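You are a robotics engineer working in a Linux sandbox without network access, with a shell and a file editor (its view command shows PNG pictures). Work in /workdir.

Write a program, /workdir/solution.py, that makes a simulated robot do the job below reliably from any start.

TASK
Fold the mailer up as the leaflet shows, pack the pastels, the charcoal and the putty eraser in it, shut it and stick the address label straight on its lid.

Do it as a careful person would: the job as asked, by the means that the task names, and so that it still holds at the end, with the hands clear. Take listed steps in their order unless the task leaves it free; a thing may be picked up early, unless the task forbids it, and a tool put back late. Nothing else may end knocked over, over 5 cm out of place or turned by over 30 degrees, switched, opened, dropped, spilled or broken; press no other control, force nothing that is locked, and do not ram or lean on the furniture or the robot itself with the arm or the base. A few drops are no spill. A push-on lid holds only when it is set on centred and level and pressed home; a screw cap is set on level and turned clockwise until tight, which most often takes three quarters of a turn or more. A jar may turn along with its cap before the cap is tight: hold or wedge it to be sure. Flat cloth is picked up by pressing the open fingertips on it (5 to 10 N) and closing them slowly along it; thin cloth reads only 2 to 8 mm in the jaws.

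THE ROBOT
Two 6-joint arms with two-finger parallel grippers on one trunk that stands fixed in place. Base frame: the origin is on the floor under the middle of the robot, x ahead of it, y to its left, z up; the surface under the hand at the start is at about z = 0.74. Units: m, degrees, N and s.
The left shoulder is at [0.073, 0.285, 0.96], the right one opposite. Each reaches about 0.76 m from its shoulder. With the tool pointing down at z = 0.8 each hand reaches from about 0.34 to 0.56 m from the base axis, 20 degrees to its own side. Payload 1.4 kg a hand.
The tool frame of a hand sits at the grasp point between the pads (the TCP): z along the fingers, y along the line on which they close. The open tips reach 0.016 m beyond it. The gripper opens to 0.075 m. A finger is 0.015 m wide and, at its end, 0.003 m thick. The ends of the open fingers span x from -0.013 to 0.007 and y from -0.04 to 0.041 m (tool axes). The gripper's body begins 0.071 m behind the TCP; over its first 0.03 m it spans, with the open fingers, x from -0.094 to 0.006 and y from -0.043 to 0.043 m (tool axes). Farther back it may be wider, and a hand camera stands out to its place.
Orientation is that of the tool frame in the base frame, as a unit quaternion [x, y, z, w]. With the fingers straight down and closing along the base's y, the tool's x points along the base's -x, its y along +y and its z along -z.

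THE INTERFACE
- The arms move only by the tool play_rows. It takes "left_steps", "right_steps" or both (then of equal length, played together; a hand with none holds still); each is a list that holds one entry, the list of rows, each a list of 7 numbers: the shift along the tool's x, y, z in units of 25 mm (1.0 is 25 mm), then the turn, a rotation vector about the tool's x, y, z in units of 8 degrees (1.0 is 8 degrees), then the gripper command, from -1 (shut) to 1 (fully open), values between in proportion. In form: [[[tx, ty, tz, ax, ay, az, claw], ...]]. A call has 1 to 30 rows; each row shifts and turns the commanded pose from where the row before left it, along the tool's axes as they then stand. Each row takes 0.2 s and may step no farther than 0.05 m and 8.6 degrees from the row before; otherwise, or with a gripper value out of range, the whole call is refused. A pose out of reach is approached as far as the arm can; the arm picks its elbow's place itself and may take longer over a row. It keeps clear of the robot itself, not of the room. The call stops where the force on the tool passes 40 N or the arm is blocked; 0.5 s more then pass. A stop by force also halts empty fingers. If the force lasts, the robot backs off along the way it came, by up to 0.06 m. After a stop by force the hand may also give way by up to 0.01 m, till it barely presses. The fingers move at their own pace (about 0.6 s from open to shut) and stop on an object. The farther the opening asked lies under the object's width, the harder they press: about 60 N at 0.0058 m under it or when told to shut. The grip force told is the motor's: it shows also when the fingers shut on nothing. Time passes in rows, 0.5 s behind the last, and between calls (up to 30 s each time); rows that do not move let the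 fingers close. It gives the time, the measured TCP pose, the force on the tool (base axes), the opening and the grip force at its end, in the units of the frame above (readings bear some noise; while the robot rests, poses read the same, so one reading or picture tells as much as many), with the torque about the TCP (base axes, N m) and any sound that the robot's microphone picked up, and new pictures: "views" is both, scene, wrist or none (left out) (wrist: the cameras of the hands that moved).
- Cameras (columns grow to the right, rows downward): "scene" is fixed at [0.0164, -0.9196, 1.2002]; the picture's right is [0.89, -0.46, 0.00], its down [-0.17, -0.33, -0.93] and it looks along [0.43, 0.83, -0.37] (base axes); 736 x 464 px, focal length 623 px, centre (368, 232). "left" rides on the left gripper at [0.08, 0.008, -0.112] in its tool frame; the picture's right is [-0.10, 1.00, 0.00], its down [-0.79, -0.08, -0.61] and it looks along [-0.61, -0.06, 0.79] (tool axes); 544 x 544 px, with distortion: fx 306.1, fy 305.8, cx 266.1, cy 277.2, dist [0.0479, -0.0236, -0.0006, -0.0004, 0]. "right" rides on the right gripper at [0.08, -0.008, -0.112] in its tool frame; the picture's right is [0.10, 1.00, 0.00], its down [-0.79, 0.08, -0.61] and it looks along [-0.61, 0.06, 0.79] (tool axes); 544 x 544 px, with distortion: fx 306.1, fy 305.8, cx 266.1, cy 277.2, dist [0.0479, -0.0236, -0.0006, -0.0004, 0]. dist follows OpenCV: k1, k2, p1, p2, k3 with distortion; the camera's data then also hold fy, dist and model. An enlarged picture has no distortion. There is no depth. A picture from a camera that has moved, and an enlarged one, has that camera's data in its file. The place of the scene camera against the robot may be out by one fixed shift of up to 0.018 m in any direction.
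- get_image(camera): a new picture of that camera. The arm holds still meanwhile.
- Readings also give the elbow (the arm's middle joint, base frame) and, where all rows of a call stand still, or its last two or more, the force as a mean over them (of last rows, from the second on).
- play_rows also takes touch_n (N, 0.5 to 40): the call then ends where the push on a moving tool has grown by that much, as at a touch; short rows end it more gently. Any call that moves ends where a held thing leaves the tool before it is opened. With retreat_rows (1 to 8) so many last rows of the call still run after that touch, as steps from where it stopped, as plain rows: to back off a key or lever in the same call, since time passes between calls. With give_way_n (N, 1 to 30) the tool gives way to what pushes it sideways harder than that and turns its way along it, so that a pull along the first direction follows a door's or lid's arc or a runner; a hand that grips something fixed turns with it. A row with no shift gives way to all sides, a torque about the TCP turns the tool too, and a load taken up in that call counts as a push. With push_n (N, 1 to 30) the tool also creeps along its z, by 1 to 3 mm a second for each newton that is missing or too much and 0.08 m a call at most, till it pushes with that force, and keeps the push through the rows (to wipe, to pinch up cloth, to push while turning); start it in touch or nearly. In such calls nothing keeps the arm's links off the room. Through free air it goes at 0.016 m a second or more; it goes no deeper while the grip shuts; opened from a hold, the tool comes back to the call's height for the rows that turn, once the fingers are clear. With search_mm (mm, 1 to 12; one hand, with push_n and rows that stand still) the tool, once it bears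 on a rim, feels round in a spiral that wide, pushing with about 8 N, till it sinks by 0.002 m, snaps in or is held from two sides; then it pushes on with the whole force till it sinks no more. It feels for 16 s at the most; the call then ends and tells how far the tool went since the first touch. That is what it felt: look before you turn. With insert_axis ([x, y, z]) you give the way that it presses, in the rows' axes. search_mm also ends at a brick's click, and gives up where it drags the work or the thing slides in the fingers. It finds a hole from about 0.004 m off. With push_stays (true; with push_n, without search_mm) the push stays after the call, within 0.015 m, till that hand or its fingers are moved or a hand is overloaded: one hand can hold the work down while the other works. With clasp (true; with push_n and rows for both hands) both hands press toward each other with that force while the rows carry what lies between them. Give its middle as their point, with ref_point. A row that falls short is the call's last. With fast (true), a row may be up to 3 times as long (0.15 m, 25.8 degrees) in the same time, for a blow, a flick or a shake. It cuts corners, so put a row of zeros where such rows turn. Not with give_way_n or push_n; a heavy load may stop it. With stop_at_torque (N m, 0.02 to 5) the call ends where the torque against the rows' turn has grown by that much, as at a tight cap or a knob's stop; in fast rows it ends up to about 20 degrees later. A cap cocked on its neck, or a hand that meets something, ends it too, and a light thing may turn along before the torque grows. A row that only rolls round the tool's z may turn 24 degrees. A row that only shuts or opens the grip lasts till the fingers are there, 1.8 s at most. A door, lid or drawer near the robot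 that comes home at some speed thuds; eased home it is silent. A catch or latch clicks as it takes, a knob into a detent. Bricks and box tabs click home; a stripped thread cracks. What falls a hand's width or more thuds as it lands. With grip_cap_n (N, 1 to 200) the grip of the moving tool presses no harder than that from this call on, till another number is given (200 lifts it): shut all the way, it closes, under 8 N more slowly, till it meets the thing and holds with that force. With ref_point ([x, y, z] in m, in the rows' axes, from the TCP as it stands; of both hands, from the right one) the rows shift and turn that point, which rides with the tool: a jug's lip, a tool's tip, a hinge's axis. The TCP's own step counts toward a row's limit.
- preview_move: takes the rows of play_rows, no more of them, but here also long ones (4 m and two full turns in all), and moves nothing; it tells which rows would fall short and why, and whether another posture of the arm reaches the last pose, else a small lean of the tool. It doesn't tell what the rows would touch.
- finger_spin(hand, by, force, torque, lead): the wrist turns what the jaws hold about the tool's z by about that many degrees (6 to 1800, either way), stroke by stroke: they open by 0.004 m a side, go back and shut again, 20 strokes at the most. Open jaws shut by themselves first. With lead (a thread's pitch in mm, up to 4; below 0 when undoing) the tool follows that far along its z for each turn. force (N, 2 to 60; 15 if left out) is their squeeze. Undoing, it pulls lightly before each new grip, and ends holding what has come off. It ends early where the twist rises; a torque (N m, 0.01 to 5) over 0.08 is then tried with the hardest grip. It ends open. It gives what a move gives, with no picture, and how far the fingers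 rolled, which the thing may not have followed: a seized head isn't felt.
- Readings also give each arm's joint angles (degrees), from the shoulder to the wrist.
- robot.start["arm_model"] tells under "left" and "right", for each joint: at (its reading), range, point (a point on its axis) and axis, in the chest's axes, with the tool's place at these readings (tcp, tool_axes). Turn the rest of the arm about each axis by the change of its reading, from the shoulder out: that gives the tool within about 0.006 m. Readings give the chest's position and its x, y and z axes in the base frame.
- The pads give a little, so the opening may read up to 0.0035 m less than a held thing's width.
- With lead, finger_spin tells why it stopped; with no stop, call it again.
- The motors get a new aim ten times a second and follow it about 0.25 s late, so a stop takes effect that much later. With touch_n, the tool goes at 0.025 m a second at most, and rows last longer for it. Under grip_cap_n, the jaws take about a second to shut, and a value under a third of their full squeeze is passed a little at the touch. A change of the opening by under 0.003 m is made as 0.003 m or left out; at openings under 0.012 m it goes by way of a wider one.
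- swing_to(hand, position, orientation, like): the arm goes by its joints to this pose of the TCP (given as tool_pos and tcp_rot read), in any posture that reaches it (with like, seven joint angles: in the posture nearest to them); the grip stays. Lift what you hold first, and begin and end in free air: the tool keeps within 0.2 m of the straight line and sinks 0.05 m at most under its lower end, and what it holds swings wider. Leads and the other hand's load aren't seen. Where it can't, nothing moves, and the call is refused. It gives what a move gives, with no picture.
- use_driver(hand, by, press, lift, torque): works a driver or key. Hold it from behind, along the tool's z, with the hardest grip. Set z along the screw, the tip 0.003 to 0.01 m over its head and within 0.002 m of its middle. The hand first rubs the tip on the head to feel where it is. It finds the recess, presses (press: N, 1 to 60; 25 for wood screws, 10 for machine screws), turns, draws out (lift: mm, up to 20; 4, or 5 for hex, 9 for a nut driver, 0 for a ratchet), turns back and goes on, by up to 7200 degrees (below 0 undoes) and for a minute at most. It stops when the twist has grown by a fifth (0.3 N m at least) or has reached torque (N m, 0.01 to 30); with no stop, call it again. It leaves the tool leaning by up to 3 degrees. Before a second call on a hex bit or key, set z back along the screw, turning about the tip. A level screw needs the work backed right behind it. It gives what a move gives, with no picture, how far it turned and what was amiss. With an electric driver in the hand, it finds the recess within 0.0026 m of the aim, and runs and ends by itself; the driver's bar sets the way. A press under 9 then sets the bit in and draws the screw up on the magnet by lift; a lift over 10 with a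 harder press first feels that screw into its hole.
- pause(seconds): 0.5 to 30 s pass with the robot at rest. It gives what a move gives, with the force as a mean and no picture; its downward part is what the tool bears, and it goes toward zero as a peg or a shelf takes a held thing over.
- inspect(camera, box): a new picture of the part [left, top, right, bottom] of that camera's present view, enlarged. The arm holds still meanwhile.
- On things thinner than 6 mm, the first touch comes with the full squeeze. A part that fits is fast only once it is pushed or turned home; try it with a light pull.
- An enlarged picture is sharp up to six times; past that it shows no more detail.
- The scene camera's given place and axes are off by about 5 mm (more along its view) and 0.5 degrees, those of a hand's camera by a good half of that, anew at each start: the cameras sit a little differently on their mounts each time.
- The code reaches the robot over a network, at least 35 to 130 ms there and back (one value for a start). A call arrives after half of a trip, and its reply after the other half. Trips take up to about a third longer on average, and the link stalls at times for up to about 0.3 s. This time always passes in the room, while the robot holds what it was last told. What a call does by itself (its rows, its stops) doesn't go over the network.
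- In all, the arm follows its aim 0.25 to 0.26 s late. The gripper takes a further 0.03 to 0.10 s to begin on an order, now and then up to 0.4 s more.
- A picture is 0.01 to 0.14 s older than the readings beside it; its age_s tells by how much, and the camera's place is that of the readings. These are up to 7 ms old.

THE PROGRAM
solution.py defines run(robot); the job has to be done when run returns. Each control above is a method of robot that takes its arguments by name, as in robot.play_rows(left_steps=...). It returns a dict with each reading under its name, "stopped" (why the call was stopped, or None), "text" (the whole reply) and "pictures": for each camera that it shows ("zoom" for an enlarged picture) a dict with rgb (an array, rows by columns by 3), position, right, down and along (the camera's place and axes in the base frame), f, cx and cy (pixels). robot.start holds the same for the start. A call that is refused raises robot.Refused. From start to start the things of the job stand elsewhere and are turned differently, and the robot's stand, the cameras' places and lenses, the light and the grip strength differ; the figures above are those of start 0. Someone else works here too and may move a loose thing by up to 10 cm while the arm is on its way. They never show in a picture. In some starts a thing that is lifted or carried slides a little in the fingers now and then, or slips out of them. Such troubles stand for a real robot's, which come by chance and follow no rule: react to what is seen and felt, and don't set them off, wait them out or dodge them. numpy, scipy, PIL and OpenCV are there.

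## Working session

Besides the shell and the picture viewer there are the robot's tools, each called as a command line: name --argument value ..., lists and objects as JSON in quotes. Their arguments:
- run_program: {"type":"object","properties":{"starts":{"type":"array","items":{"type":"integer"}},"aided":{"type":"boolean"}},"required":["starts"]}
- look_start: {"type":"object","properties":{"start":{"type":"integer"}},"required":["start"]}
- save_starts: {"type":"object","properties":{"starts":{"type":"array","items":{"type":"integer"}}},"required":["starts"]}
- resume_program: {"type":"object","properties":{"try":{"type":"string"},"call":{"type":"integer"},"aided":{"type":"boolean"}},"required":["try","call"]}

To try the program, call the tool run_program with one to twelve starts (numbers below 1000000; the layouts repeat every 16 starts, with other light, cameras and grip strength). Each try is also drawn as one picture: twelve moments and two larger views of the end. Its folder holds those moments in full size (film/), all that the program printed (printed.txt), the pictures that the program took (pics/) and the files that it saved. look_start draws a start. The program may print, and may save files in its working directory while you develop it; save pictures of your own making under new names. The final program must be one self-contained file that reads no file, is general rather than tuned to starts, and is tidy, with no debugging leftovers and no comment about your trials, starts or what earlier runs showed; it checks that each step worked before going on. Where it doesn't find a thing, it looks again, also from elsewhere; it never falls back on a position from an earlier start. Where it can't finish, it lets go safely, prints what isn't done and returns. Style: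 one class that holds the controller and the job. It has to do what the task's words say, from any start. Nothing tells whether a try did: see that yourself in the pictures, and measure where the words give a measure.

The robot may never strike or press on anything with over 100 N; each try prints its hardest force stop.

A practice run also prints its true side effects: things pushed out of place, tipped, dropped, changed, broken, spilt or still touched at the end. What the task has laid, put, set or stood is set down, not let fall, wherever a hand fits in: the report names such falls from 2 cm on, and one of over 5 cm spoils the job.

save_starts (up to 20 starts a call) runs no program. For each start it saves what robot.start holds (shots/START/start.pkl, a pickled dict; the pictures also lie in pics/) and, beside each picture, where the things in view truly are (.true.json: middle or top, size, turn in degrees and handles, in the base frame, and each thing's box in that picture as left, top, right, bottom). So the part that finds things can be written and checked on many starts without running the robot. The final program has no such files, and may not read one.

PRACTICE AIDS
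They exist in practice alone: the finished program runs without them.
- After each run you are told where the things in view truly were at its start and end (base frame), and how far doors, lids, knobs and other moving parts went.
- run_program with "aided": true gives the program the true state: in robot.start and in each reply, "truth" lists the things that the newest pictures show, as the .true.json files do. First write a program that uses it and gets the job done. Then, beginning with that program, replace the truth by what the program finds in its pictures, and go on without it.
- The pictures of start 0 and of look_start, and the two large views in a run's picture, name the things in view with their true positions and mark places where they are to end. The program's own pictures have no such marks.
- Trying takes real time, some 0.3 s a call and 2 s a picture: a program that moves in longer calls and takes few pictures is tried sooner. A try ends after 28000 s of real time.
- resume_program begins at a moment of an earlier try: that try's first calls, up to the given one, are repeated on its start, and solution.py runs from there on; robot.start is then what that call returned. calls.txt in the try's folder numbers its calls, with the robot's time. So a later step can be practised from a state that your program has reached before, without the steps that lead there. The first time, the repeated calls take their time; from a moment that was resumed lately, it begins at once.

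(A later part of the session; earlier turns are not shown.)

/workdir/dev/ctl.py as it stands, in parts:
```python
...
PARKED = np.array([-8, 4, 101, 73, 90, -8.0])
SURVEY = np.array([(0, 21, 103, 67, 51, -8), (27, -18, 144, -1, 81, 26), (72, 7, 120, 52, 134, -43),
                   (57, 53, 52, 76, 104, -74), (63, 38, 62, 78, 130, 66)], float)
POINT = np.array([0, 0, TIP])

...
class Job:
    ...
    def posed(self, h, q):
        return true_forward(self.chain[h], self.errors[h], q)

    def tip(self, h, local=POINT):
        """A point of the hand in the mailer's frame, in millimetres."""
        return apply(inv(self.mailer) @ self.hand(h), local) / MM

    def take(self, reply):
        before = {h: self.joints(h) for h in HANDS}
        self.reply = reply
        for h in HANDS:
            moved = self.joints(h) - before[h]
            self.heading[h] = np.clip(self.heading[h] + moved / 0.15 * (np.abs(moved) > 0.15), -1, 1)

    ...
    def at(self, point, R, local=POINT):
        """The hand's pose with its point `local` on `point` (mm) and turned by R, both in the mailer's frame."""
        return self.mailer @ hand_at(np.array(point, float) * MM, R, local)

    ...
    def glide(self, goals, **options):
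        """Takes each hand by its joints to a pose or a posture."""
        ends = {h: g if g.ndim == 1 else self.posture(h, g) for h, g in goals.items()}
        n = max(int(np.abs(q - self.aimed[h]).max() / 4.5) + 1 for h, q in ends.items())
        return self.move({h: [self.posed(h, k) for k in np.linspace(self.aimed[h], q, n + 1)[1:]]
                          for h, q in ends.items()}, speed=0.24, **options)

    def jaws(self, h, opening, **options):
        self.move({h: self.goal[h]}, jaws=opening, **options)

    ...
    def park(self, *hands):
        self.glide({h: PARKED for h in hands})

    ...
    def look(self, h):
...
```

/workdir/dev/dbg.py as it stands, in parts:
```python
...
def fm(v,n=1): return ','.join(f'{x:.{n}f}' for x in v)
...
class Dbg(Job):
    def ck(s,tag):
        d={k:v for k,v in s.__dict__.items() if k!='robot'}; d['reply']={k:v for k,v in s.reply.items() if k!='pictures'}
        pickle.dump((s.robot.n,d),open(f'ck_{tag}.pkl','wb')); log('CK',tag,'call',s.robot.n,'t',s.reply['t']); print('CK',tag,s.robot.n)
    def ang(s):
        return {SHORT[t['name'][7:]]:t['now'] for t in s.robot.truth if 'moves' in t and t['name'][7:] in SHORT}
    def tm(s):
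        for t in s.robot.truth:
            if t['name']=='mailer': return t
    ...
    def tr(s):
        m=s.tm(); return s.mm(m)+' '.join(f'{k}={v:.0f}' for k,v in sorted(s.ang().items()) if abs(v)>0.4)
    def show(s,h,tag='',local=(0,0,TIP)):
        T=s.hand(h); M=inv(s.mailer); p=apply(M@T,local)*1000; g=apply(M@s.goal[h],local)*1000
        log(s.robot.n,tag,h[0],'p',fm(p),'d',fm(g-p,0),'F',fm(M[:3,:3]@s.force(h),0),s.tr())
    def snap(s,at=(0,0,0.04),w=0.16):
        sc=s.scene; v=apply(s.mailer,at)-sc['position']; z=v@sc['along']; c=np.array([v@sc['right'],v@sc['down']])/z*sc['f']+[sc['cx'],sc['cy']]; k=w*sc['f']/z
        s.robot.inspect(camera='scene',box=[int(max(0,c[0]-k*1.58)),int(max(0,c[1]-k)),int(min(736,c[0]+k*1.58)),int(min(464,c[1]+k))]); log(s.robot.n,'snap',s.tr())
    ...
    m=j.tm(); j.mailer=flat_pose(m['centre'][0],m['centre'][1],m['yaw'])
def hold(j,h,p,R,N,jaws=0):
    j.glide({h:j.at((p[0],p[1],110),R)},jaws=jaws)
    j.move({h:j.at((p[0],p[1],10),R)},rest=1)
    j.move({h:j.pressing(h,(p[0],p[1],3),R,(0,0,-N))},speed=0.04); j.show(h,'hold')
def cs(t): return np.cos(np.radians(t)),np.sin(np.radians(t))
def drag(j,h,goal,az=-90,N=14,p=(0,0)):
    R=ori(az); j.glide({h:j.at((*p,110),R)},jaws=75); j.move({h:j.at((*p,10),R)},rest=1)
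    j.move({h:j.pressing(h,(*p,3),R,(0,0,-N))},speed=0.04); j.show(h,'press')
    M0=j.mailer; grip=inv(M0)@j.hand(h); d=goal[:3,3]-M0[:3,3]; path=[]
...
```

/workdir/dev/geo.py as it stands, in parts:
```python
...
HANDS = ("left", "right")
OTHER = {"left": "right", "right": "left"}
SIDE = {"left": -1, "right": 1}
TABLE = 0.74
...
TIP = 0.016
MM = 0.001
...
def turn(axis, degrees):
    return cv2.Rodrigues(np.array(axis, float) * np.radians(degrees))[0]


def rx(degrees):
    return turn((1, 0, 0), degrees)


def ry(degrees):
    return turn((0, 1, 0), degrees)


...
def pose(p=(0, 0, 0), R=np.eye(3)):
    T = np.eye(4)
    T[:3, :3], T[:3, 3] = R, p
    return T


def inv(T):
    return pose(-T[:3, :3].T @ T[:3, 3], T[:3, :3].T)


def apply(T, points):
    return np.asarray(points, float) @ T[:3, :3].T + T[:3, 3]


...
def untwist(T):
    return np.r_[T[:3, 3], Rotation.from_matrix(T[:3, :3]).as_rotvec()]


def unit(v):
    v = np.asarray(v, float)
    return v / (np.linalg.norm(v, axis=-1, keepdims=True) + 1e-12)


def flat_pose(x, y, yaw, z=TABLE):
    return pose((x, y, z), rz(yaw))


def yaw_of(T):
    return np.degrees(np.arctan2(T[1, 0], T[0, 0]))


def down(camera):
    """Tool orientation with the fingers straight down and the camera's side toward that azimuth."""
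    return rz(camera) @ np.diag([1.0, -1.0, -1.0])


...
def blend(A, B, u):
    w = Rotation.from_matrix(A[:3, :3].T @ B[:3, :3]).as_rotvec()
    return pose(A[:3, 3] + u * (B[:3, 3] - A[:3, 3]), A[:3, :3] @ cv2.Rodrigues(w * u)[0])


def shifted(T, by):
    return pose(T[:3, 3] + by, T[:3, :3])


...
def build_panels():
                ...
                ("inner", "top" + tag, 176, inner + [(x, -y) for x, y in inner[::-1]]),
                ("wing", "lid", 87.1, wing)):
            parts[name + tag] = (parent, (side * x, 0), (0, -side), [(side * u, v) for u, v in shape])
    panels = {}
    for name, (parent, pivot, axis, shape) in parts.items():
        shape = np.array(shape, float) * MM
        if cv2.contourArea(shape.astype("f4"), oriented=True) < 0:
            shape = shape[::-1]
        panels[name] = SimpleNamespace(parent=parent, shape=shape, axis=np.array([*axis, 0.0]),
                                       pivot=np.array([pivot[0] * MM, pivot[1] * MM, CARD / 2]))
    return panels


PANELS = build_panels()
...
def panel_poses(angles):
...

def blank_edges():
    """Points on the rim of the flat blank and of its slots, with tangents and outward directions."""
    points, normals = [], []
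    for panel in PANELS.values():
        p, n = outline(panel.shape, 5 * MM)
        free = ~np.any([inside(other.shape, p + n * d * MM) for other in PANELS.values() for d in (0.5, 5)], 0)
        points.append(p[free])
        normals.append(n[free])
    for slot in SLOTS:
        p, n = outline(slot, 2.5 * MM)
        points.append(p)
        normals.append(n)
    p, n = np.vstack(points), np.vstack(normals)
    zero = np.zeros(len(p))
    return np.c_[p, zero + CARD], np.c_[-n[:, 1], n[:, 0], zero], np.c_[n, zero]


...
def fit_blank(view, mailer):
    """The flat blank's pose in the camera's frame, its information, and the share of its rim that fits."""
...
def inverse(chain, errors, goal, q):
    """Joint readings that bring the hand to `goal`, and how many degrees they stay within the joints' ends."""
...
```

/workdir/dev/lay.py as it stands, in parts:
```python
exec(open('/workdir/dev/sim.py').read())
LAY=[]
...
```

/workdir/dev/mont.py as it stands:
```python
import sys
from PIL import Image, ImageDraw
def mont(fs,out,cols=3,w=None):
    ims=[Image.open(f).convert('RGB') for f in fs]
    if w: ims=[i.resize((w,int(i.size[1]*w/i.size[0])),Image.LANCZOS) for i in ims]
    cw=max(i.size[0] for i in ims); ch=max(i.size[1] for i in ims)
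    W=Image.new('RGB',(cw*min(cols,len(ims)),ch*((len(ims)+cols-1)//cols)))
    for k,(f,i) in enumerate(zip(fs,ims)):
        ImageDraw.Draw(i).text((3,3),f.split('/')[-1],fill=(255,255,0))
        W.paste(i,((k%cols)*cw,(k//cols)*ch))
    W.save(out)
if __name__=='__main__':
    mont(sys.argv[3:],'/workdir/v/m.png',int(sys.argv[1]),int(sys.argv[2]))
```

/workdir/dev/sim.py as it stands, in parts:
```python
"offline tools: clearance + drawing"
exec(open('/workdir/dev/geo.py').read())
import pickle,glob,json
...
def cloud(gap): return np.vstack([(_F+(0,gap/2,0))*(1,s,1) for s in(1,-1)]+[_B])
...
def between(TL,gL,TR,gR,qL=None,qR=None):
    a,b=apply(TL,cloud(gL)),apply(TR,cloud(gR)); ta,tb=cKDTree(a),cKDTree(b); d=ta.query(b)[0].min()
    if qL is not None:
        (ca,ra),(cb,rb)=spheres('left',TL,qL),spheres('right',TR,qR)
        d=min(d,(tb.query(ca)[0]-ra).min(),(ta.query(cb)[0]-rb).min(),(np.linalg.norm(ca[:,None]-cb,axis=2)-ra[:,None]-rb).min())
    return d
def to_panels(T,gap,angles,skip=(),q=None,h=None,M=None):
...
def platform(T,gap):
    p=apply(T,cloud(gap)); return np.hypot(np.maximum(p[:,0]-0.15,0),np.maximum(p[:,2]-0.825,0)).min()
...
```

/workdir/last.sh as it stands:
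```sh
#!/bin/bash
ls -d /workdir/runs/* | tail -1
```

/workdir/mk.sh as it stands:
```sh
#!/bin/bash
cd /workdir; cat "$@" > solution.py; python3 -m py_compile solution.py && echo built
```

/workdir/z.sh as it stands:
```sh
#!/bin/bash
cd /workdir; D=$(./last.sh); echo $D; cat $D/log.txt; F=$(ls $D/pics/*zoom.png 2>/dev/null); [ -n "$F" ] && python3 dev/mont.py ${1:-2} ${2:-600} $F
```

View /workdir/v/m.png

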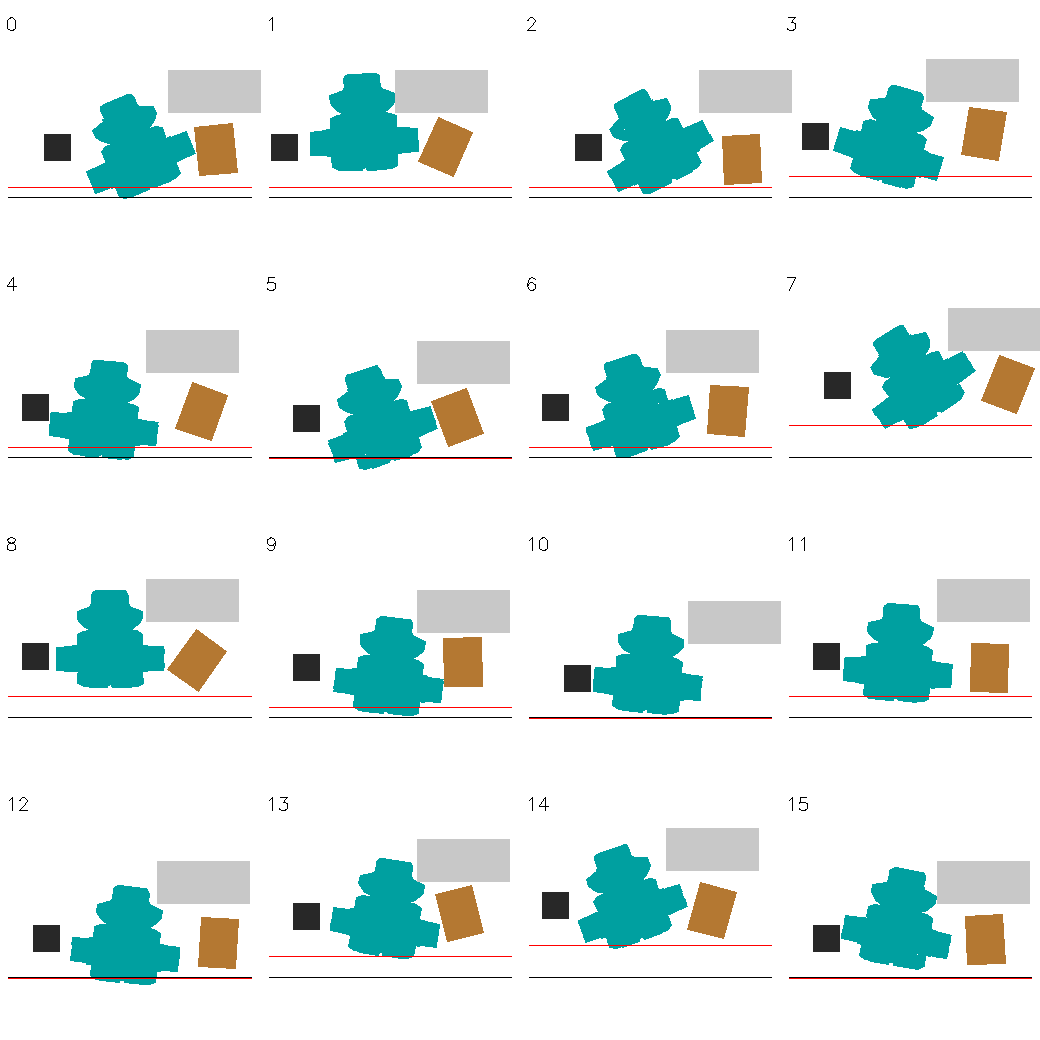

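```bash
cd /workdir
python3 - <<'E'
s=open('/workdir/dev/geo.py').read()
s=s.replace('''def blank_edges():''','''def crease_moment(name, angle):
    """What it takes (N m) to hold a crease at this angle."""
    return PANELS[name].stiffness * min(angle, 11 + 0.37 * (angle - 11))


def sprung(angle):
    """Where a crease comes to rest after it was bent to this angle."""
    return max(0.0, 0.63 * (angle - 11))


def blank_edges():''')
s=s.replace('''        panels[name] = SimpleNamespace(parent=parent, shape=shape, axis=np.array([*axis, 0.0]),
''','''        on_crease = shape[np.abs((shape - np.array(pivot) * MM) @ (axis[1], axis[0])) < MM / 10] @ axis
        panels[name] = SimpleNamespace(parent=parent, shape=shape, axis=np.array([*axis, 0.0]),
                                       stiffness=0.058 * np.ptp(on_crease) if parent else 0,
''')
open('/workdir/dev/geo.py','w').write(s)
s=open('/workdir/dev/dbg.py').read()
s=s[:s.index('def hold(j')]+'''def cs(t): return np.cos(np.radians(t)),np.sin(np.radians(t))
def refind(j,h):
    v=j.look(h); T,H,share=fit_blank(v,j.mailer); T=v.T@T; j.mailer=flat_pose(T[0,3],T[1,3],yaw_of(T)); log('refind %.2f'%share,fm(T[:3,3]*1000),'%.1f'%yaw_of(T),j.tr())
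'''
s=s.replace("    def ang(s):","""    def note(s,h,tag,local=(0,0,TIP)): s.show(h,tag,local)
    def tpose(s):
        m=s.tm(); return flat_pose(m['centre'][0],m['centre'][1],m['yaw'])
    def follow(s):
        "truth-aided update of mailer pose and angles"
        if not s.tm(): s.take(s.robot.play_rows(left_steps=[[[0,0,0,0,0,0,s.claw['left']]]],views='scene'))
        T=s.tpose()
        if 'off' not in s.__dict__: s.off=s.mailer@inv(T)
        s.mailer=s.off@T; s.angles.update(s.ang())
    def ang(s):""")
open('/workdir/dev/dbg.py','w').write(s)
E
cat > dev/fold.py <<'E'

    # ------------------------------------------------------------ ways to handle card

    def crease(self, name):
        """A crease's frame (mm) in the mailer's: x along it, y toward its flap when flat, z to the inner side."""
        panel = PANELS[name]
        frame = panel_poses(self.angles)[panel.parent] @ pose(
            panel.pivot, np.column_stack([panel.axis, np.cross(UP, panel.axis), UP]))
        return pose(frame[:3, 3] / MM, frame[:3, :3])

    def hover(self, h, point, R, height=110, **options):
        self.glide({h: self.at((point[0], point[1], height), R)}, **options)

    def hold(self, h, point, R, force=22, height=110):
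        """Pins the mailer to the table with the shut fingertips."""
        self.hover(h, point, R, height, jaws=0)
        self.move({h: self.at((*point, 10), R)}, rest=1)
        self.move({h: self.pressing(h, (*point, 3), R, (0, 0, -force))}, speed=0.04)
        self.pin = np.array([*point, 3.0])
        self.note(h, 'hold')

    def lift_off(self, *hands, height=110):
        """Takes the load off the hands, then lifts them straight up."""
        rests = {h: self.hand(h) for h in hands}
        self.move({h: [shifted(T, (0, 0, 5 * MM)), shifted(T, (0, 0, TABLE + height * MM - apply(T, POINT)[2]))]
                   for h, T in rests.items()})

    def toward_pin(self, point, force, most=0.6):
        """The force, with its level part turned toward the finger that holds the mailer so that this won't spin."""
        level, way = force * (1, 1, 0), unit((self.pin - point) * (1, 1, 0))
        side = np.cross(UP, level)
        return force + side * np.clip(way @ side / max(way @ level, 1e-6), -most, most)

    def drag(self, goal):
        """Slides the flat blank to `goal` under a fingertip of each hand."""
        spots = {h: np.array([SIDE[h] * 130, -20, 3.0]) for h in HANDS}
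        R = {h: ry(SIDE[h] * 10) @ rx(5) @ down(-90) for h in HANDS}
        self.glide({h: self.at(spots[h] + (0, 0, 100), R[h]) for h in HANDS}, jaws=0)
        self.move({h: self.at(spots[h] + (0, 0, 7), R[h]) for h in HANDS}, rest=1)
        self.move({h: self.pressing(h, spots[h], R[h], (0, 0, -10)) for h in HANDS}, speed=0.04)
        start, paths = self.mailer, {h: [] for h in HANDS}
        for u in np.linspace(0, 1, 6):
            self.mailer = blend(start, goal, u)
            for h in HANDS:
                way = (apply(goal, spots[h] * MM) - apply(start, spots[h] * MM)) @ self.mailer[:3, :3]
                pull = 6 * way / max(np.linalg.norm(way), 10 * MM)
                paths[h].append(self.pressing(h, spots[h], R[h], pull + (0, 0, -10)))
        self.move(paths, speed=0.08, rest=1)
        self.lift_off(*HANDS)

    def pry(self, h, name, along, edge, R, rise=36, lean=14):
        """Lifts a flat flap by friction on its cut edge, far enough that it stays a little up."""
        C = self.crease(name)
        axis, out = C[:3, 0], C[:3, 1]
        foot = apply(C, (along, edge + 2, -1.5))
        self.hover(h, foot + 6 * out, R, jaws=0)
        self.move({h: self.at(foot + 6 * out + 6 * UP, R)}, rest=1)
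        self.move({h: self.pressing(h, foot + 6 * out, R, -6 * UP)}, speed=0.03)
        self.note(h, 'down')
        self.move({h: self.pressing(h, foot, R, self.toward_pin(foot, -8 * out - 6 * UP))}, speed=0.06)
        self.note(h, 'push')
        path = []
        for angle in np.linspace(4, rise, 5):
            flap = C @ pose(R=rx(angle))
            point = apply(flap, (along, edge + 2, -1.5))
            force = flap[:3, :3] @ (0, -8, crease_moment(name, angle) / (edge * MM)) + 2 * UP
            tilted = turn(axis, lean * angle / rise) @ R
            path.append(self.pressing(h, point, tilted, self.toward_pin(point, force)))
        self.move({h: path}, speed=0.08)
        self.note(h, 'pried')
        self.move({h: self.at(point + 12 * out + 10 * UP, tilted)}, speed=0.1)
        self.angles[name] = sprung(rise)

    def fold(self, h, name, along, edge, R, end):
        """Gets under a flap that stands a little up and carries it round to the angle `end`."""
        C = self.crease(name)
        out, begin = C[:3, 1], self.angles[name]
        depth = min(15.0, edge * np.sin(np.radians(begin)) - 2)
        path = []
        for angle in np.linspace(begin, end, int((end - begin) / 9) + 2):
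            flap = C @ pose(R=rx(angle))
            slant = np.radians(max(80 - angle, 0))
            point = apply(flap, (along, edge - depth * np.cos(slant), -3.5 - depth * np.sin(slant)))
            push = max(crease_moment(name, angle) * min(1, (angle - begin) / 12), 0) / ((edge - depth / 2) * MM)
            force = flap[:3, :3] @ (0, -2, push)
            path.append(self.pressing(h, point, R, self.toward_pin(point, force)))
            if angle == begin:
                self.move({h: [self.at(point + 22 * out + 15 * UP, R), self.at(point + 15 * out, R)]})
        for i in range(0, len(path), 5):
            self.move({h: path[i:i + 5]}, speed=0.08)
            self.note(h, 'fold')
        self.angles[name] = sprung(end)
        back = [apply(C @ pose(R=rx(angle)), (along, reach, -3.5)) for angle, reach in
                ((end - 20, edge - depth + 3), (end - 40, edge), (end - 55, edge + 25))]
        self.move({h: [self.at(point, R) for point in back]}, speed=0.1)
        self.note(h, 'let go')

    # ------------------------------------------------------------ the steps

    def front_wall(self):
        self.hold("right", (30, 28), ry(25) @ down(-90))
        R = ry(-15) @ down(180)
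        self.pry("left", "front", 32, 70.3, R)
        self.note("left", 'rest')
        self.fold("left", "front", 32, 70.3, rx(20) @ R, 155)
        self.lift_off("left")
        self.park("left")
        self.lift_off("right")

    def back_ear(self, h):
        s, name = SIDE[h], "bear" + h[0].upper()
        self.hold(OTHER[h], (-s * 45, 88), rx(15) @ ry(-s * 25) @ down(-90), height=130)
        R = rx(12) @ down(-90)
        self.pry(h, name, -s * 88, 54.1, R, rise=42, lean=20)
        self.note(h, 'rest')
        self.fold(h, name, -s * 88, 54.1, ry(s * 20) @ R, 155)
        self.lift_off(h, OTHER[h], height=130)
E
sed -i 's/^POINT = np.array(\[0, 0, TIP\])/POINT = np.array([0, 0, TIP])\nUP = np.array([0, 0, 1.0])/' dev/ctl.py
cat > dev/dry.py <<'E'
"offline dry run: reach + clearances. usage: from dry import *"
exec(open('/workdir/dev/sim.py').read())
import sys
def log(*a): pass
exec(''.join(open('/workdir/dev/'+f).read() for f in ('ctl.py','fold.py')))
class Dry(Job):
    def __init__(s,x0,y0,yaw=-90):
        Job.__init__(s,SimpleNamespace(start=_s)); s.mailer=flat_pose(x0,y0,yaw); s.gaps={h:0.075 for h in HANDS}; s.real={}; s.rec=[]; s.loaded={}
        for h in HANDS: s.aimed[h]=PARKED.copy(); s.goal[h]=s.real[h]=s.posed(h,PARKED)
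        s.reply=dict(s.reply,stopped=None,text='')
    def note(s,*a): pass
    def hand(s,h): return s.real[h]
    def gap(s,h): return s.gaps[h]
    def pressing(s,h,point,R,force,local=POINT):
        T=Job.pressing(s,h,point,R,force,local); s.loaded[id(T)]=(T,s.at(point,R,local)); return T
    def move(s,paths,speed=0.15,rest=0,jaws=None,**o):
        paths={h:[p] if isinstance(p,np.ndarray) else list(p) for h,p in paths.items()}; n=max(map(len,paths.values()))
        f=sys._getframe(1); names=[]
        while f and f.f_code.co_name not in('<module>','trial'): names.append(f'{f.f_code.co_name}:{f.f_lineno}' if not names or names[-1].startswith(('glide','hover')) else f.f_code.co_name); f=f.f_back
        tag='<'.join(k for k in names if not k.startswith(('glide','hover','<')))
        for i in range(n):
            A=dict(s.real); G=dict(s.goal); B={}
            for h,p in paths.items():
                T=p[min(i,len(p)-1)]; B[h]=s.loaded[id(T)][1] if id(T) in s.loaded else s.real[h] if T is s.goal[h] else T; s.goal[h]=T
                if jaws is not None: s.gaps[h]=(jaws[h] if isinstance(jaws,dict) else jaws)*MM
            m=max(1,int(max(max(np.linalg.norm(untwist(inv(A[h])@B[h])[:3])/0.03,np.linalg.norm(untwist(inv(A[h])@B[h])[3:])/0.2) for h in B)+0.5))
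            for k in range(1,m+1):
                mg={}
                for h in B:
                    s.real[h]=blend(A[h],B[h],k/m); s.aimed[h],mg[h]=inverse(s.chain[h],s.errors[h],blend(G[h],s.goal[h],k/m),s.aimed[h])
                s.rec.append((tag,dict(s.real),dict(s.gaps),dict(s.aimed),mg,s.mailer,dict(s.angles)))
        return True
def report(j,lim=dict(margin=6,hands=20,body=25,card=3),skip={}):
    worst={}
    def put(k,tag,v,extra=''):
        if v<lim[k] and ((k,tag) not in worst or v<worst[k,tag][0]): worst[k,tag]=(v,extra)
    for tag,T,g,q,mg,M,ang in j.rec:
        for h in mg:
            put('margin',tag,mg[h],h[0]+str(np.round(q[h]).astype(int))); put('body',tag,1000*platform(T[h],g[h]),h[0])
            for n,d in to_panels(inv(M)@T[h],g[h],ang,q=q[h],h=h,M=M).items():
                if n!='table' and panel_poses(ang)[n][2,2]<0.99 and not any(k in tag and n.startswith(v) for k,v in skip.items()): put('card',tag,1000*d,h[0]+' '+n)
        if np.linalg.norm(T['left'][:3,3]-T['right'][:3,3])<0.33: put('hands',tag,1000*between(T['left'],g['left'],T['right'],g['right'],q['left'],q['right']))
    for (k,tag),(v,e) in worst.items(): print(f'   {k} {v:.0f} {tag} {e}')
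def trial(fn,places,**kw):
    for p in places:
        j=Dry(*p); print(p)
        try: fn(j)
        except Unfinished as e:
            import traceback; print('   FAIL',e,[f'{f.name}:{f.lineno}' for f in traceback.extract_tb(e.__traceback__)[2:-2]])
        report(j,**kw)
    return j
E
cat > dev/t1.py <<'E'
exec(open('/workdir/dev/dry.py').read())
def f(j):
    j.front_wall(); j.park('right'); j.mailer=flat_pose(max(0.33,j.mailer[0,3]-0.08),j.mailer[1,3],-90); j.back_ear('left'); j.park(*HANDS); j.back_ear('right')
trial(f,[(0.37,-0.06),(0.37,0.14),(0.44,-0.01),(0.44,0.09)],skip={'fold':('front','fear','bear'),'pry':('front','bear')})
E
time python3 dev/t1.py
```

```text
Traceback (most recent call last):
  File "/workdir/dev/t1.py", line 4, in <module>
    trial(f,[(0.37,-0.06),(0.37,0.14),(0.44,-0.01),(0.44,0.09)],skip={'fold':('front','fear','bear'),'pry':('front','bear')})
    ~~~~~^^^^^^^^^^^^^^^^^^^^^^^^^^^^^^^^^^^^^^^^^^^^^^^^^^^^^^^^^^^^^^^^^^^^^^^^^^^^^^^^^^^^^^^^^^^^^^^^^^^^^^^^^^^^^^^^^^^^
  File "<string>", line 46, in trial
  File "<string>", line 8, in __init__
  File "<string>", line 28, in __init__
  File "<string>", line 66, in resync
  File "<string>", line 12, in hand
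AttributeError: 'Dry' object has no attribute 'real'. Did you mean: 'reply'?

real	0m0.389s
user	0m0.548s
sys	0m0.039s
```

```bash
cd /workdir && sed -i 's/        Job.__init__(s,SimpleNamespace(start=_s));/        s.real={h:np.eye(4) for h in HANDS}; Job.__init__(s,SimpleNamespace(start=_s));/' dev/dry.py && time python3 dev/t1.py
```

```text
(0.37, -0.06)
   body 2 fold:289<front_wall<f l
   body 18 fold:291<front_wall<f l
   card 2 hold:218<back_ear<f l bearL
   card -1 hold:219<back_ear<f l bearL
   card 1 lift_off:226<back_ear<f l bearL
(0.37, 0.14)
   body 2 fold:289<front_wall<f l
   body 18 fold:291<front_wall<f l
   card 2 hold:218<back_ear<f l bearL
   card -1 hold:219<back_ear<f l bearL
   card 1 lift_off:226<back_ear<f l bearL
(0.44, -0.01)
   card 2 hold:218<back_ear<f l bearL
   card -1 hold:219<back_ear<f l bearL
   card 1 lift_off:226<back_ear<f l bearL
(0.44, 0.09)
   card 2 hold:218<back_ear<f l bearL
   card -1 hold:219<back_ear<f l bearL
   card 1 lift_off:226<back_ear<f l bearL
real	0m28.402s
user	0m28.193s
sys	0m0.130s
```

```bash
cd /workdir && python3 - <<'E'
s=open('dev/fold.py').read()
s=s.replace("def fold(self, h, name, along, edge, R, end):","def fold(self, h, name, along, edge, upright, end, leans=(5, 20)):")
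s=s.replace("""            flap = C @ pose(R=rx(angle))
            slant""","""            flap = C @ pose(R=rx(angle))
            R = turn(C[:3, 0], -np.interp(angle, (begin, 70), leans)) @ upright
            slant""")
s=s.replace('self.fold("left", "front", 32, 70.3, rx(20) @ R, 155)','self.fold("left", "front", 32, 70.3, R, 155)')
s=s.replace("(-s * 45, 88), rx(15) @ ry(-s * 25) @ down(-90)","(-s * 15, 88), rx(20) @ ry(-s * 15) @ down(-90)")
s=s.replace("ry(s * 20) @ R, 155)","R, 155, (15, 20))")
open('dev/fold.py','w').write(s)
s=open('dev/dry.py').read()
s=s.replace("for n,d in to_panels(inv(M)@T[h],g[h],ang,q=q[h],h=h,M=M).items():","for n,d in to_panels(inv(M)@T[h],g[h],ang,q=q[h],h=h,M=M,skip=[n for n,P in panel_poses(ang).items() if P[2,2]>0.99 or any(k in tag and n.startswith(v) for k,v in skip.items())]).items():")
s=s.replace("if n!='table' and panel_poses(ang)[n][2,2]<0.99 and not any(k in tag and n.startswith(v) for k,v in skip.items()):","if n!='table':")
open('dev/dry.py','w').write(s)
s=open('dev/sim.py').read()
s=s.replace("a,b=apply(TL,cloud(gL)),apply(TR,cloud(gR)); ta,tb=cKDTree(a),cKDTree(b); d=ta.query(b)[0].min()","a,b=apply(TL,cloud(gL)[::2]),apply(TR,cloud(gR)[::2]); ta,tb=cKDTree(a),cKDTree(b); d=ta.query(b,distance_upper_bound=0.04)[0].min()")
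open('dev/sim.py','w').write(s)
E
sed -i 's/\[(0.37,-0.06),(0.37,0.14),(0.44,-0.01),(0.44,0.09)\]/[(0.37,0.14),(0.44,-0.01)]/' dev/t1.py; time python3 dev/t1.py
cat > dev/e.py <<'E'
def exp(robot):
    j=begin(robot,('020_start13','cal')); j.robot.truth=robot.start['truth']; j.follow()
    j.drag(flat_pose(0.395,0.04,-90)); j.park('right'); j.glide({'left':SURVEY[4]},rest=2); refind(j,'left'); j.park('left'); j.ck('placed')
    j.front_wall(); j.park('right'); j.follow(); j.snap(); j.ck('front')
E
echo './mk.sh dev/geo.py dev/ctl.py dev/fold.py dev/dbg.py dev/e.py' > b.sh; chmod +x b.sh; ./b.sh
```

```text
(0.37, 0.14)
(0.44, -0.01)
built
real	0m3.481s
user	0m3.478s
sys	0m0.105s
```

resume_program --try "020_start13" --call 26 --aided true

```text
start 13: the program ran to its end; ended at 121 s after 29 calls; force stops 0; side effects: none; picture: runs/026_start13/film.png
truly, at the start (base frame, m): mailer middle [0.376, 0.023, 0.741], turned -99.0 degrees; pastels middle [0.502, -0.299, 0.757], turned -73.0 degrees; mailer inside top [0.38, 0.023, 0.743], turned -99.0 degrees; charcoal middle [0.429, -0.317, 0.756], turned -79.0 degrees; putty eraser middle [0.369, -0.342, 0.756], turned -68.0 degrees; label middle [0.398, 0.38, 0.815], turned -90.0 degrees; mailer front wall middle [0.283, 0.038, 0.741], turned to 0.0 degrees (shut 90.0, open 0.0); mailer right inner wall middle [0.343, -0.185, 0.741], turned to 0.0 degrees (shut 90.0, open 0.0); mailer right wall top middle [0.349, -0.147, 0.741], turned to 0.0 degrees (shut 90.0, open 0.0); mailer left front ear middle [0.303, 0.158, 0.741], turned to -0.0 degrees (shut 90.0, open 0.0); mailer right outer wall middle [0.355, -0.109, 0.741], turned to -0.0 degrees (shut 90.0, open 0.0); mailer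 right front ear middle [0.265, -0.082, 0.741], turned to -0.0 degrees (shut 90.0, open 0.0); picking board middle [0.439, -0.315, 0.744], turned -76.0 degrees; mailer left outer wall middle [0.397, 0.156, 0.741], turned to -0.0 degrees (shut 90.0, open 0.0); mailer right back ear middle [0.449, -0.111, 0.741], turned to 0.0 degrees (shut 90.0, open 0.0); mailer left wall top middle [0.403, 0.194, 0.741], turned to 0.0 degrees (shut 90.0, open 0.0)
truly, at the end (base frame, m): mailer middle [0.382, 0.032, 0.741], turned -96.0 degrees; pastels middle [0.502, -0.299, 0.757], turned -73.0 degrees; mailer inside top [0.386, 0.032, 0.743], turned -96.0 degrees; charcoal middle [0.429, -0.317, 0.756], turned -79.0 degrees; putty eraser middle [0.369, -0.342, 0.756], turned -68.0 degrees; label middle [0.398, 0.38, 0.815], turned -90.0 degrees; label feeder middle [0.424, 0.38, 0.777], turned -90.0 degrees; picking board middle [0.439, -0.315, 0.744], turned -76.0 degrees; mailer left inner wall middle [0.403, 0.242, 0.742], turned to 0.0 degrees (shut 90.0, open 0.0); mailer left wall top middle [0.399, 0.204, 0.742], turned to 0.1 degrees (shut 90.0, open 0.0); mailer right inner wall middle [0.361, -0.178, 0.742], turned to 0.0 degrees (shut 90.0, open 0.0); mailer left front ear middle [0.301, 0.162, 0.742], turned to 0.0 degrees (shut 90.0, open 0.0); mailer left outer wall middle [0.395, 0.166, 0.742], turned to 0.0 degrees (shut 90.0, open 0.0); mailer right wall top middle [0.365, -0.14, 0.742], turned to 0.1 degrees (shut 90.0, open 0.0); folded orange t-shirt middle [0.422, 0.585, 0.771], turned -89.0 degrees; mailer right outer wall middle [0.369, -0.101, 0.742], turned to 0.0 degrees (shut 90.0, open 0.0)
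truly, parts that move: mailer front wall turns from 90 (shut) to 0 (open) degrees: 0 at the start, 0 to 1.1 on the way, 1.1 at the end; mailer right inner wall turns from 90 (shut) to 0 (open) degrees: 0 at the start, 0 to 0 on the way, 0 at the end; mailer right wall top turns from 90 (shut) to 0 (open) degrees: 0 at the start, 0 to 0.1 on the way, 0.1 at the end; mailer left front ear turns from 90 (shut) to 0 (open) degrees: -0 at the start, -0 to -0 on the way, 0 at the end; mailer right outer wall turns from 90 (shut) to 0 (open) degrees: -0 at the start, -0 to -0 on the way, 0 at the end; mailer right front ear turns from 90 (shut) to 0 (open) degrees: -0 at the start, -0 to -0 on the way, 0 at the end; mailer left outer wall turns from 90 (shut) to 0 (open) degrees: -0 at the start, -0 to -0 on the way, 0 at the end; mailer right back ear turns from 90 (shut) to 0 (open) degrees: 0 at the start, 0 to 0 on the way, 0 at the end
CK placed 35
CK front 55
```

```bash
cd /workdir && ./z.sh 1 500
```

```text
/workdir/runs/026_start13
refind 1.00 384.2,32.3,740.0 -95.9 M(0.381,0.032,0.742,-96.0,t0) 
CK placed call 35 t 85.0
38 hold r p 40.2,26.9,-2.4 d 23,0,-23 F 2,-0,24 M(0.381,0.032,0.741,-96.0,t0) 
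41 down l p -37.6,-138.5,0.0 d 3,0,-2 F -1,-0,9 
42 push l p -29.2,-126.3,1.5 d 12,28,4 F -4,-10,6 M(0.382,0.032,0.741,-96.0,t0) 
43 pried l p -12.0,-77.1,43.7 d -3,-7,-1 F -2,-3,1 front=1
44 rest l p -32.5,-124.8,50.5 d 0,-6,2 F 2,4,-2 front=1
46 fold l p -20.4,-89.6,46.2 d 0,5,2 F 1,2,-1 front=1
47 fold l p -16.0,-34.9,71.8 d 2,-0,-1 F -2,-3,1 front=1
48 fold l p -23.1,-11.6,45.1 d 0,-1,-2 F -2,-4,1 front=1
49 fold l p -30.9,-15.0,24.3 d 0,0,-2 F -3,-3,1 front=1
50 let go l p -28.7,-43.8,94.5 d -3,-2,1 F -1,1,-2 front=1
55 snap 
CK front call 55 t 120.7
```

```bash
cd /workdir && cat > dev/e.py <<'E'
def exp(robot):
    j=begin(robot,('026_start13','placed')); h='left'; j.robot.truth=robot.start['truth']; j.off=j.mailer@inv(j.tpose())
    j.hold("right", (30, 28), ry(25) @ down(-90),25); j.hover(h,(-32,-140),ry(-15)@down(180),jaws=0); j.ck('held')
    C=j.crease('front'); axis,out=C[:3,0],C[:3,1]
    for side,fw,N,D,most in((15,0,8,6,.6),(15,0,8,6,0),(0,0,8,6,.6),(0,0,8,6,0),(0,6,8,6,0),(0,6,8,10,0),(15,6,8,10,0),(15,6,8,10,.6),(0,12,8,10,0),(0,6,5,10,0),(0,0,8,10,0),(0,-8,8,10,0)):
        j.follow(); R=turn(axis,fw)@ry(-side)@down(180); foot=apply(C,(34,72.3,-1.5))
        j.move({h:[j.at(foot+8*out+20*UP,R),j.at(foot+6*out+6*UP,R)]},rest=1)
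        j.move({h:j.pressing(h,foot+6*out,R,-D*UP)},speed=0.03); a=j.tip(h)
        j.move({h:j.pressing(h,foot,R,j.toward_pin(foot,-N*out-D*UP,most))},speed=0.06); b=j.tip(h); F=j.mailer[:3,:3].T@j.force(h)
        res=[]
        for angle in(4,9):
            flap=C@pose(R=rx(angle)); point=apply(flap,(34,72.3,-1.5)); force=flap[:3,:3]@(0,-N,crease_moment('front',angle)/0.07)+2*UP
            j.move({h:j.pressing(h,point,R,j.toward_pin(point,force,most))},speed=0.08); res+=[j.tip(h)[2],j.ang().get('front',-9)]
        log((side,fw,N,D,most),'down',fm(a),'push',fm(b),'F',fm(F,0),'z,ang',fm(res))
        j.move({h:j.at(foot+12*out+20*UP,R)})
E
./b.sh
```

```text
built
```

resume_program --try "026_start13" --call 35 --aided true

```text
start 13: the program ran to its end; ended at 168 s after 76 calls; force stops 0; side effects: kit mailer is still touched; picture: runs/027_start13/film.png
truly, at the start (base frame, m): mailer middle [0.376, 0.023, 0.741], turned -99.0 degrees; pastels middle [0.502, -0.299, 0.757], turned -73.0 degrees; mailer inside top [0.38, 0.023, 0.743], turned -99.0 degrees; charcoal middle [0.429, -0.317, 0.756], turned -79.0 degrees; putty eraser middle [0.369, -0.342, 0.756], turned -68.0 degrees; label middle [0.398, 0.38, 0.815], turned -90.0 degrees; mailer front wall middle [0.283, 0.038, 0.741], turned to 0.0 degrees (shut 90.0, open 0.0); mailer right inner wall middle [0.343, -0.185, 0.741], turned to 0.0 degrees (shut 90.0, open 0.0); mailer right wall top middle [0.349, -0.147, 0.741], turned to 0.0 degrees (shut 90.0, open 0.0); mailer left front ear middle [0.303, 0.158, 0.741], turned to -0.0 degrees (shut 90.0, open 0.0); mailer right outer wall middle [0.355, -0.109, 0.741], turned to -0.0 degrees (shut 90.0, open 0.0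); mailer right front ear middle [0.265, -0.082, 0.741], turned to -0.0 degrees (shut 90.0, open 0.0); picking board middle [0.439, -0.315, 0.744], turned -76.0 degrees; mailer left outer wall middle [0.397, 0.156, 0.741], turned to -0.0 degrees (shut 90.0, open 0.0); mailer right back ear middle [0.449, -0.111, 0.741], turned to 0.0 degrees (shut 90.0, open 0.0); mailer left wall top middle [0.403, 0.194, 0.741], turned to 0.0 degrees (shut 90.0, open 0.0)
truly, at the end (base frame, m): mailer middle [0.387, 0.032, 0.741], turned -98.0 degrees; pastels middle [0.502, -0.299, 0.757], turned -73.0 degrees; mailer inside top [0.391, 0.032, 0.743], turned -98.0 degrees; charcoal middle [0.429, -0.317, 0.756], turned -79.0 degrees; putty eraser middle [0.369, -0.342, 0.756], turned -68.0 degrees; label middle [0.398, 0.38, 0.815], turned -90.0 degrees; mailer front wall middle [0.294, 0.045, 0.742], turned to 0.1 degrees (shut 90.0, open 0.0); mailer back wall middle [0.481, 0.02, 0.742], turned to 0.0 degrees (shut 90.0, open 0.0); mailer right outer wall middle [0.369, -0.1, 0.742], turned to 0.0 degrees (shut 90.0, open 0.0); mailer right back ear middle [0.463, -0.1, 0.742], turned to 0.0 degrees (shut 90.0, open 0.0); mailer left front ear middle [0.311, 0.165, 0.742], turned to 0.0 degrees (shut 90.0, open 0.0); mailer right wall top middle [0.364, -0.139, 0.742], turned to 0.1 degrees (shut 90.0, open 0.0); mailer right front ear middle [0.279, -0.075, 0.742], turned to 0.0 degrees (shut 90.0, open 0.0); mailer right inner wall middle [0.359, -0.177, 0.742], turned to -0.0 degrees (shut 90.0, open 0.0); mailer lid middle [0.573, 0.007, 0.742], turned to -0.0 degrees (shut 90.0, open 0.0); mailer right lid wing middle [0.558, -0.105, 0.742], turned to 0.1 degrees (shut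 90.0, open 0.0)
truly, parts that move: mailer front wall turns from 90 (shut) to 0 (open) degrees: 0 at the start, 0 to 8.2 on the way, 0.1 at the end; mailer right inner wall turns from 90 (shut) to 0 (open) degrees: 0 at the start, 0 to 0 on the way, -0 at the end; mailer right wall top turns from 90 (shut) to 0 (open) degrees: 0 at the start, 0 to 0.1 on the way, 0.1 at the end; mailer left front ear turns from 90 (shut) to 0 (open) degrees: -0 at the start, -0 to -0 on the way, 0 at the end; mailer right outer wall turns from 90 (shut) to 0 (open) degrees: -0 at the start, -0 to -0 on the way, 0 at the end; mailer right front ear turns from 90 (shut) to 0 (open) degrees: -0 at the start, -0 to -0 on the way, 0 at the end; mailer left outer wall turns from 90 (shut) to 0 (open) degrees: -0 at the start, -0 to -0 on the way, 0 at the end; mailer right back ear turns from 90 (shut) to 0 (open) degrees: 0 at the start, 0 to 0 on the way, 0 at the end
CK held 39
```

```bash
cd /workdir && ./z.sh 1 500
```

```text
/workdir/runs/027_start13
38 hold r p 41.9,24.7,-3.6 d 26,2,-26 F 1,-1,26 M(0.381,0.032,0.741,-96.0,t0) 
CK held call 39 t 94.5
(15, 0, 8, 6, 0.6) down -38.4,-140.6,0.1 push -29.9,-126.0,1.5 F -4,-10,7 z,ang 5.0,2.3,17.3,0.6
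(15, 0, 8, 6, 0) down -36.9,-140.1,0.4 push -34.1,-126.9,1.2 F 1,-10,9 z,ang 4.2,2.0,13.4,0.5
(0, 0, 8, 6, 0.6) down -34.1,-139.2,-1.6 push -24.6,-127.0,-0.2 F -3,-10,2 z,ang 4.1,3.8,12.6,0.3
(0, 0, 8, 6, 0) down -34.4,-137.9,-0.8 push -29.5,-126.3,0.1 F -3,-9,2 z,ang 5.7,4.9,13.0,0.4
(0, 6, 8, 6, 0) down -32.1,-136.1,0.0 push -29.7,-126.3,0.0 F -2,-8,1 z,ang 4.5,4.1,12.5,0.1
(0, 6, 8, 10, 0) down -32.4,-136.1,-1.5 push -31.5,-127.0,-1.1 F -2,-11,2 z,ang 3.7,3.8,9.1,8.0
(15, 6, 8, 10, 0) down -37.4,-138.8,0.0 push -37.0,-125.9,0.4 F -1,-10,8 z,ang 4.2,2.8,10.0,7.5
(15, 6, 8, 10, 0.6) down -37.1,-137.9,-0.2 push -33.5,-126.0,0.6 F -3,-10,9 z,ang 4.6,2.7,10.6,7.8
(0, 12, 8, 10, 0) down -31.6,-133.3,-1.1 push -30.4,-126.5,-1.5 F -3,-11,4 z,ang 2.3,2.7,8.4,7.5
(0, 6, 5, 10, 0) down -32.3,-135.1,-1.5 push -30.0,-127.1,-1.0 F -2,-8,2 z,ang 4.2,4.1,9.9,8.2
(0, 0, 8, 10, 0) down -33.6,-137.9,-1.8 push -28.9,-126.1,-1.2 F -0,-10,6 z,ang 4.3,4.0,13.5,0.3
(0, -8, 8, 10, 0) down -34.7,-140.3,-1.6 push -30.6,-126.3,-0.9 F -2,-10,6 z,ang 3.9,3.6,15.1,0.1
```

```bash
cd /workdir && cat > dev/e.py <<'E'
def exp(robot):
    j=begin(robot,('027_start13','held')); h='left'; j.robot.truth=robot.start['truth']
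    C=j.crease('front'); axis,out=C[:3,0],C[:3,1]
    for side,fw,N,D,grow,angs in((0,0,8,10,0,range(2,12,1)),(0,0,4,10,0,range(2,12,1)),(0,6,8,10,0,range(3,46,3)),(0,8,8,10,0.6,range(4,50,4))):
        j.follow(); R=turn(axis,fw)@ry(-side)@down(180); foot=apply(C,(38,72.3,-1.5))
        j.move({h:[j.at(foot+8*out+20*UP,R),j.at(foot+6*out+6*UP,R)]},rest=1)
        j.move({h:j.pressing(h,foot+6*out,R,-D*UP)},speed=0.03); a=j.tip(h)
        j.move({h:j.pressing(h,foot,R,-N*out-D*UP)},speed=0.06); log((side,fw,N,D,grow),'push',fm(j.tip(h)),j.ang()['front'])
        res=[]
        for angle in angs:
            flap=C@pose(R=rx(angle)); point=apply(flap,(38,72.3,-1.5)); force=flap[:3,:3]@(0,-N,crease_moment('front',angle)/0.07)+2*UP
            j.move({h:j.pressing(h,point,turn(axis,grow*angle)@R,force)},speed=0.08); t=j.ang()['front']
            T=inv(j.mailer)@j.hand(h); l=apply(inv(C@pose(R=rx(t))),j.tip(h))
            res.append('%.1f(%.1f,%.1f,L%.0f,F%.0f)'%(t,l[1],l[2],np.degrees(np.arcsin(-T[1,2])),(j.mailer[:3,:3].T@j.force(h))[1]))
            if l[1]<62: break
        log('  ',*res)
        j.move({h:j.at(point+12*out+10*UP,R)})
        if j.ang()['front']>3: break
    log('rest',j.ang()['front'])
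E
./b.sh
```

```text
built
```

resume_program --try "027_start13" --call 39 --aided true

```text
start 13: the program ran to its end; ended at 128 s after 36 calls; force stops 0; side effects: kit mailer is still touched; picture: runs/028_start13/film.png
truly, at the start (base frame, m): mailer middle [0.376, 0.023, 0.741], turned -99.0 degrees; pastels middle [0.502, -0.299, 0.757], turned -73.0 degrees; mailer inside top [0.38, 0.023, 0.743], turned -99.0 degrees; charcoal middle [0.429, -0.317, 0.756], turned -79.0 degrees; putty eraser middle [0.369, -0.342, 0.756], turned -68.0 degrees; label middle [0.398, 0.38, 0.815], turned -90.0 degrees; mailer front wall middle [0.283, 0.038, 0.741], turned to 0.0 degrees (shut 90.0, open 0.0); mailer right inner wall middle [0.343, -0.185, 0.741], turned to 0.0 degrees (shut 90.0, open 0.0); mailer right wall top middle [0.349, -0.147, 0.741], turned to 0.0 degrees (shut 90.0, open 0.0); mailer left front ear middle [0.303, 0.158, 0.741], turned to -0.0 degrees (shut 90.0, open 0.0); mailer right outer wall middle [0.355, -0.109, 0.741], turned to -0.0 degrees (shut 90.0, open 0.0); mailer right front ear middle [0.265, -0.082, 0.741], turned to -0.0 degrees (shut 90.0, open 0.0); picking board middle [0.439, -0.315, 0.744], turned -76.0 degrees; mailer left outer wall middle [0.397, 0.156, 0.741], turned to -0.0 degrees (shut 90.0, open 0.0); mailer right back ear middle [0.449, -0.111, 0.741], turned to 0.0 degrees (shut 90.0, open 0.0); mailer left wall top middle [0.403, 0.194, 0.741], turned to 0.0 degrees (shut 90.0, open 0.0)
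truly, at the end (base frame, m): mailer middle [0.386, 0.032, 0.741], turned -97.0 degrees; pastels middle [0.502, -0.299, 0.757], turned -73.0 degrees; mailer inside top [0.39, 0.032, 0.743], turned -97.0 degrees; charcoal middle [0.429, -0.317, 0.756], turned -79.0 degrees; label middle [0.398, 0.38, 0.815], turned -90.0 degrees; mailer front wall middle [0.292, 0.044, 0.742], turned to 0.0 degrees (shut 90.0, open 0.0); mailer back wall middle [0.48, 0.021, 0.741], turned to 0.0 degrees (shut 90.0, open 0.0); mailer right outer wall middle [0.369, -0.1, 0.742], turned to 0.0 degrees (shut 90.0, open 0.0); mailer right back ear middle [0.463, -0.1, 0.742], turned to 0.0 degrees (shut 90.0, open 0.0); mailer left front ear middle [0.308, 0.165, 0.742], turned to 0.0 degrees (shut 90.0, open 0.0); mailer right wall top middle [0.364, -0.139, 0.742], turned to 0.1 degrees (shut 90.0, open 0.0); mailer right front ear middle [0.278, -0.076, 0.742], turned to 0.0 degrees (shut 90.0, open 0.0); mailer right inner wall middle [0.359, -0.177, 0.742], turned to 0.0 degrees (shut 90.0, open 0.0); mailer lid middle [0.572, 0.009, 0.741], turned to 0.0 degrees (shut 90.0, open 0.0); mailer right lid wing middle [0.557, -0.104, 0.742], turned to 0.0 degrees (shut 90.0, open 0.0); mailer left back ear middle [0.493, 0.141, 0.742], turned to 0.0 degrees (shut 90.0, open 0.0)
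truly, parts that move: mailer front wall turns from 90 (shut) to 0 (open) degrees: 0 at the start, 0 to 11.7 on the way, 0 at the end; mailer right inner wall turns from 90 (shut) to 0 (open) degrees: 0 at the start, 0 to 0 on the way, 0 at the end; mailer right wall top turns from 90 (shut) to 0 (open) degrees: 0 at the start, 0 to 0.1 on the way, 0.1 at the end; mailer left front ear turns from 90 (shut) to 0 (open) degrees: -0 at the start, -0 to -0 on the way, 0 at the end; mailer right outer wall turns from 90 (shut) to 0 (open) degrees: -0 at the start, -0 to -0 on the way, 0 at the end; mailer right front ear turns from 90 (shut) to 0 (open) degrees: -0 at the start, -0 to -0 on the way, 0 at the end; mailer left outer wall turns from 90 (shut) to 0 (open) degrees: -0 at the start, -0 to -0 on the way, 0 at the end; mailer right back ear turns from 90 (shut) to 0 (open) degrees: 0 at the start, 0 to 0 on the way, 0 at the end
```

```bash
cd /workdir && ./z.sh 1 500
```

```text
/workdir/runs/028_start13
(0, 0, 8, 10, 0) push -34.8,-126.3,-1.3 -0.0
   1.4(67.4,-2.3,L-1,F-7) 2.9(67.2,-2.2,L-1,F-5) 5.0(67.1,-2.1,L-1,F-4) 6.4(67.3,-1.5,L-1,F-2) 6.4(66.9,-1.3,L-1,F-4) 0.3(48.4,9.8,L-6,F-1)
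(0, 0, 4, 10, 0) push -35.7,-132.8,-1.5 0.3
   1.6(69.1,-2.8,L-1,F-2) 2.6(69.0,-2.7,L-1,F-1) 4.3(68.7,-2.7,L-1,F-2) 5.2(68.8,-2.7,L-1,F-2) 5.6(68.3,-1.8,L-1,F-1) 0.6(61.0,6.8,L-3,F-0)
(0, 6, 8, 10, 0) push -34.2,-126.9,-1.3 0.5
   3.4(67.3,-2.9,L5,F-6) 6.4(67.2,-2.7,L5,F-4) 8.9(67.3,-2.4,L5,F-6) 11.7(66.6,-2.1,L5,F-6) 0.1(49.4,17.2,L1,F0)
(0, 8, 8, 10, 0.6) push -35.5,-126.8,-1.4 0.0
   5.2(64.3,-1.1,L8,F-9) 9.4(64.3,-0.5,L10,F-9) 0.0(44.8,12.8,L9,F-3)
rest 0.0
```

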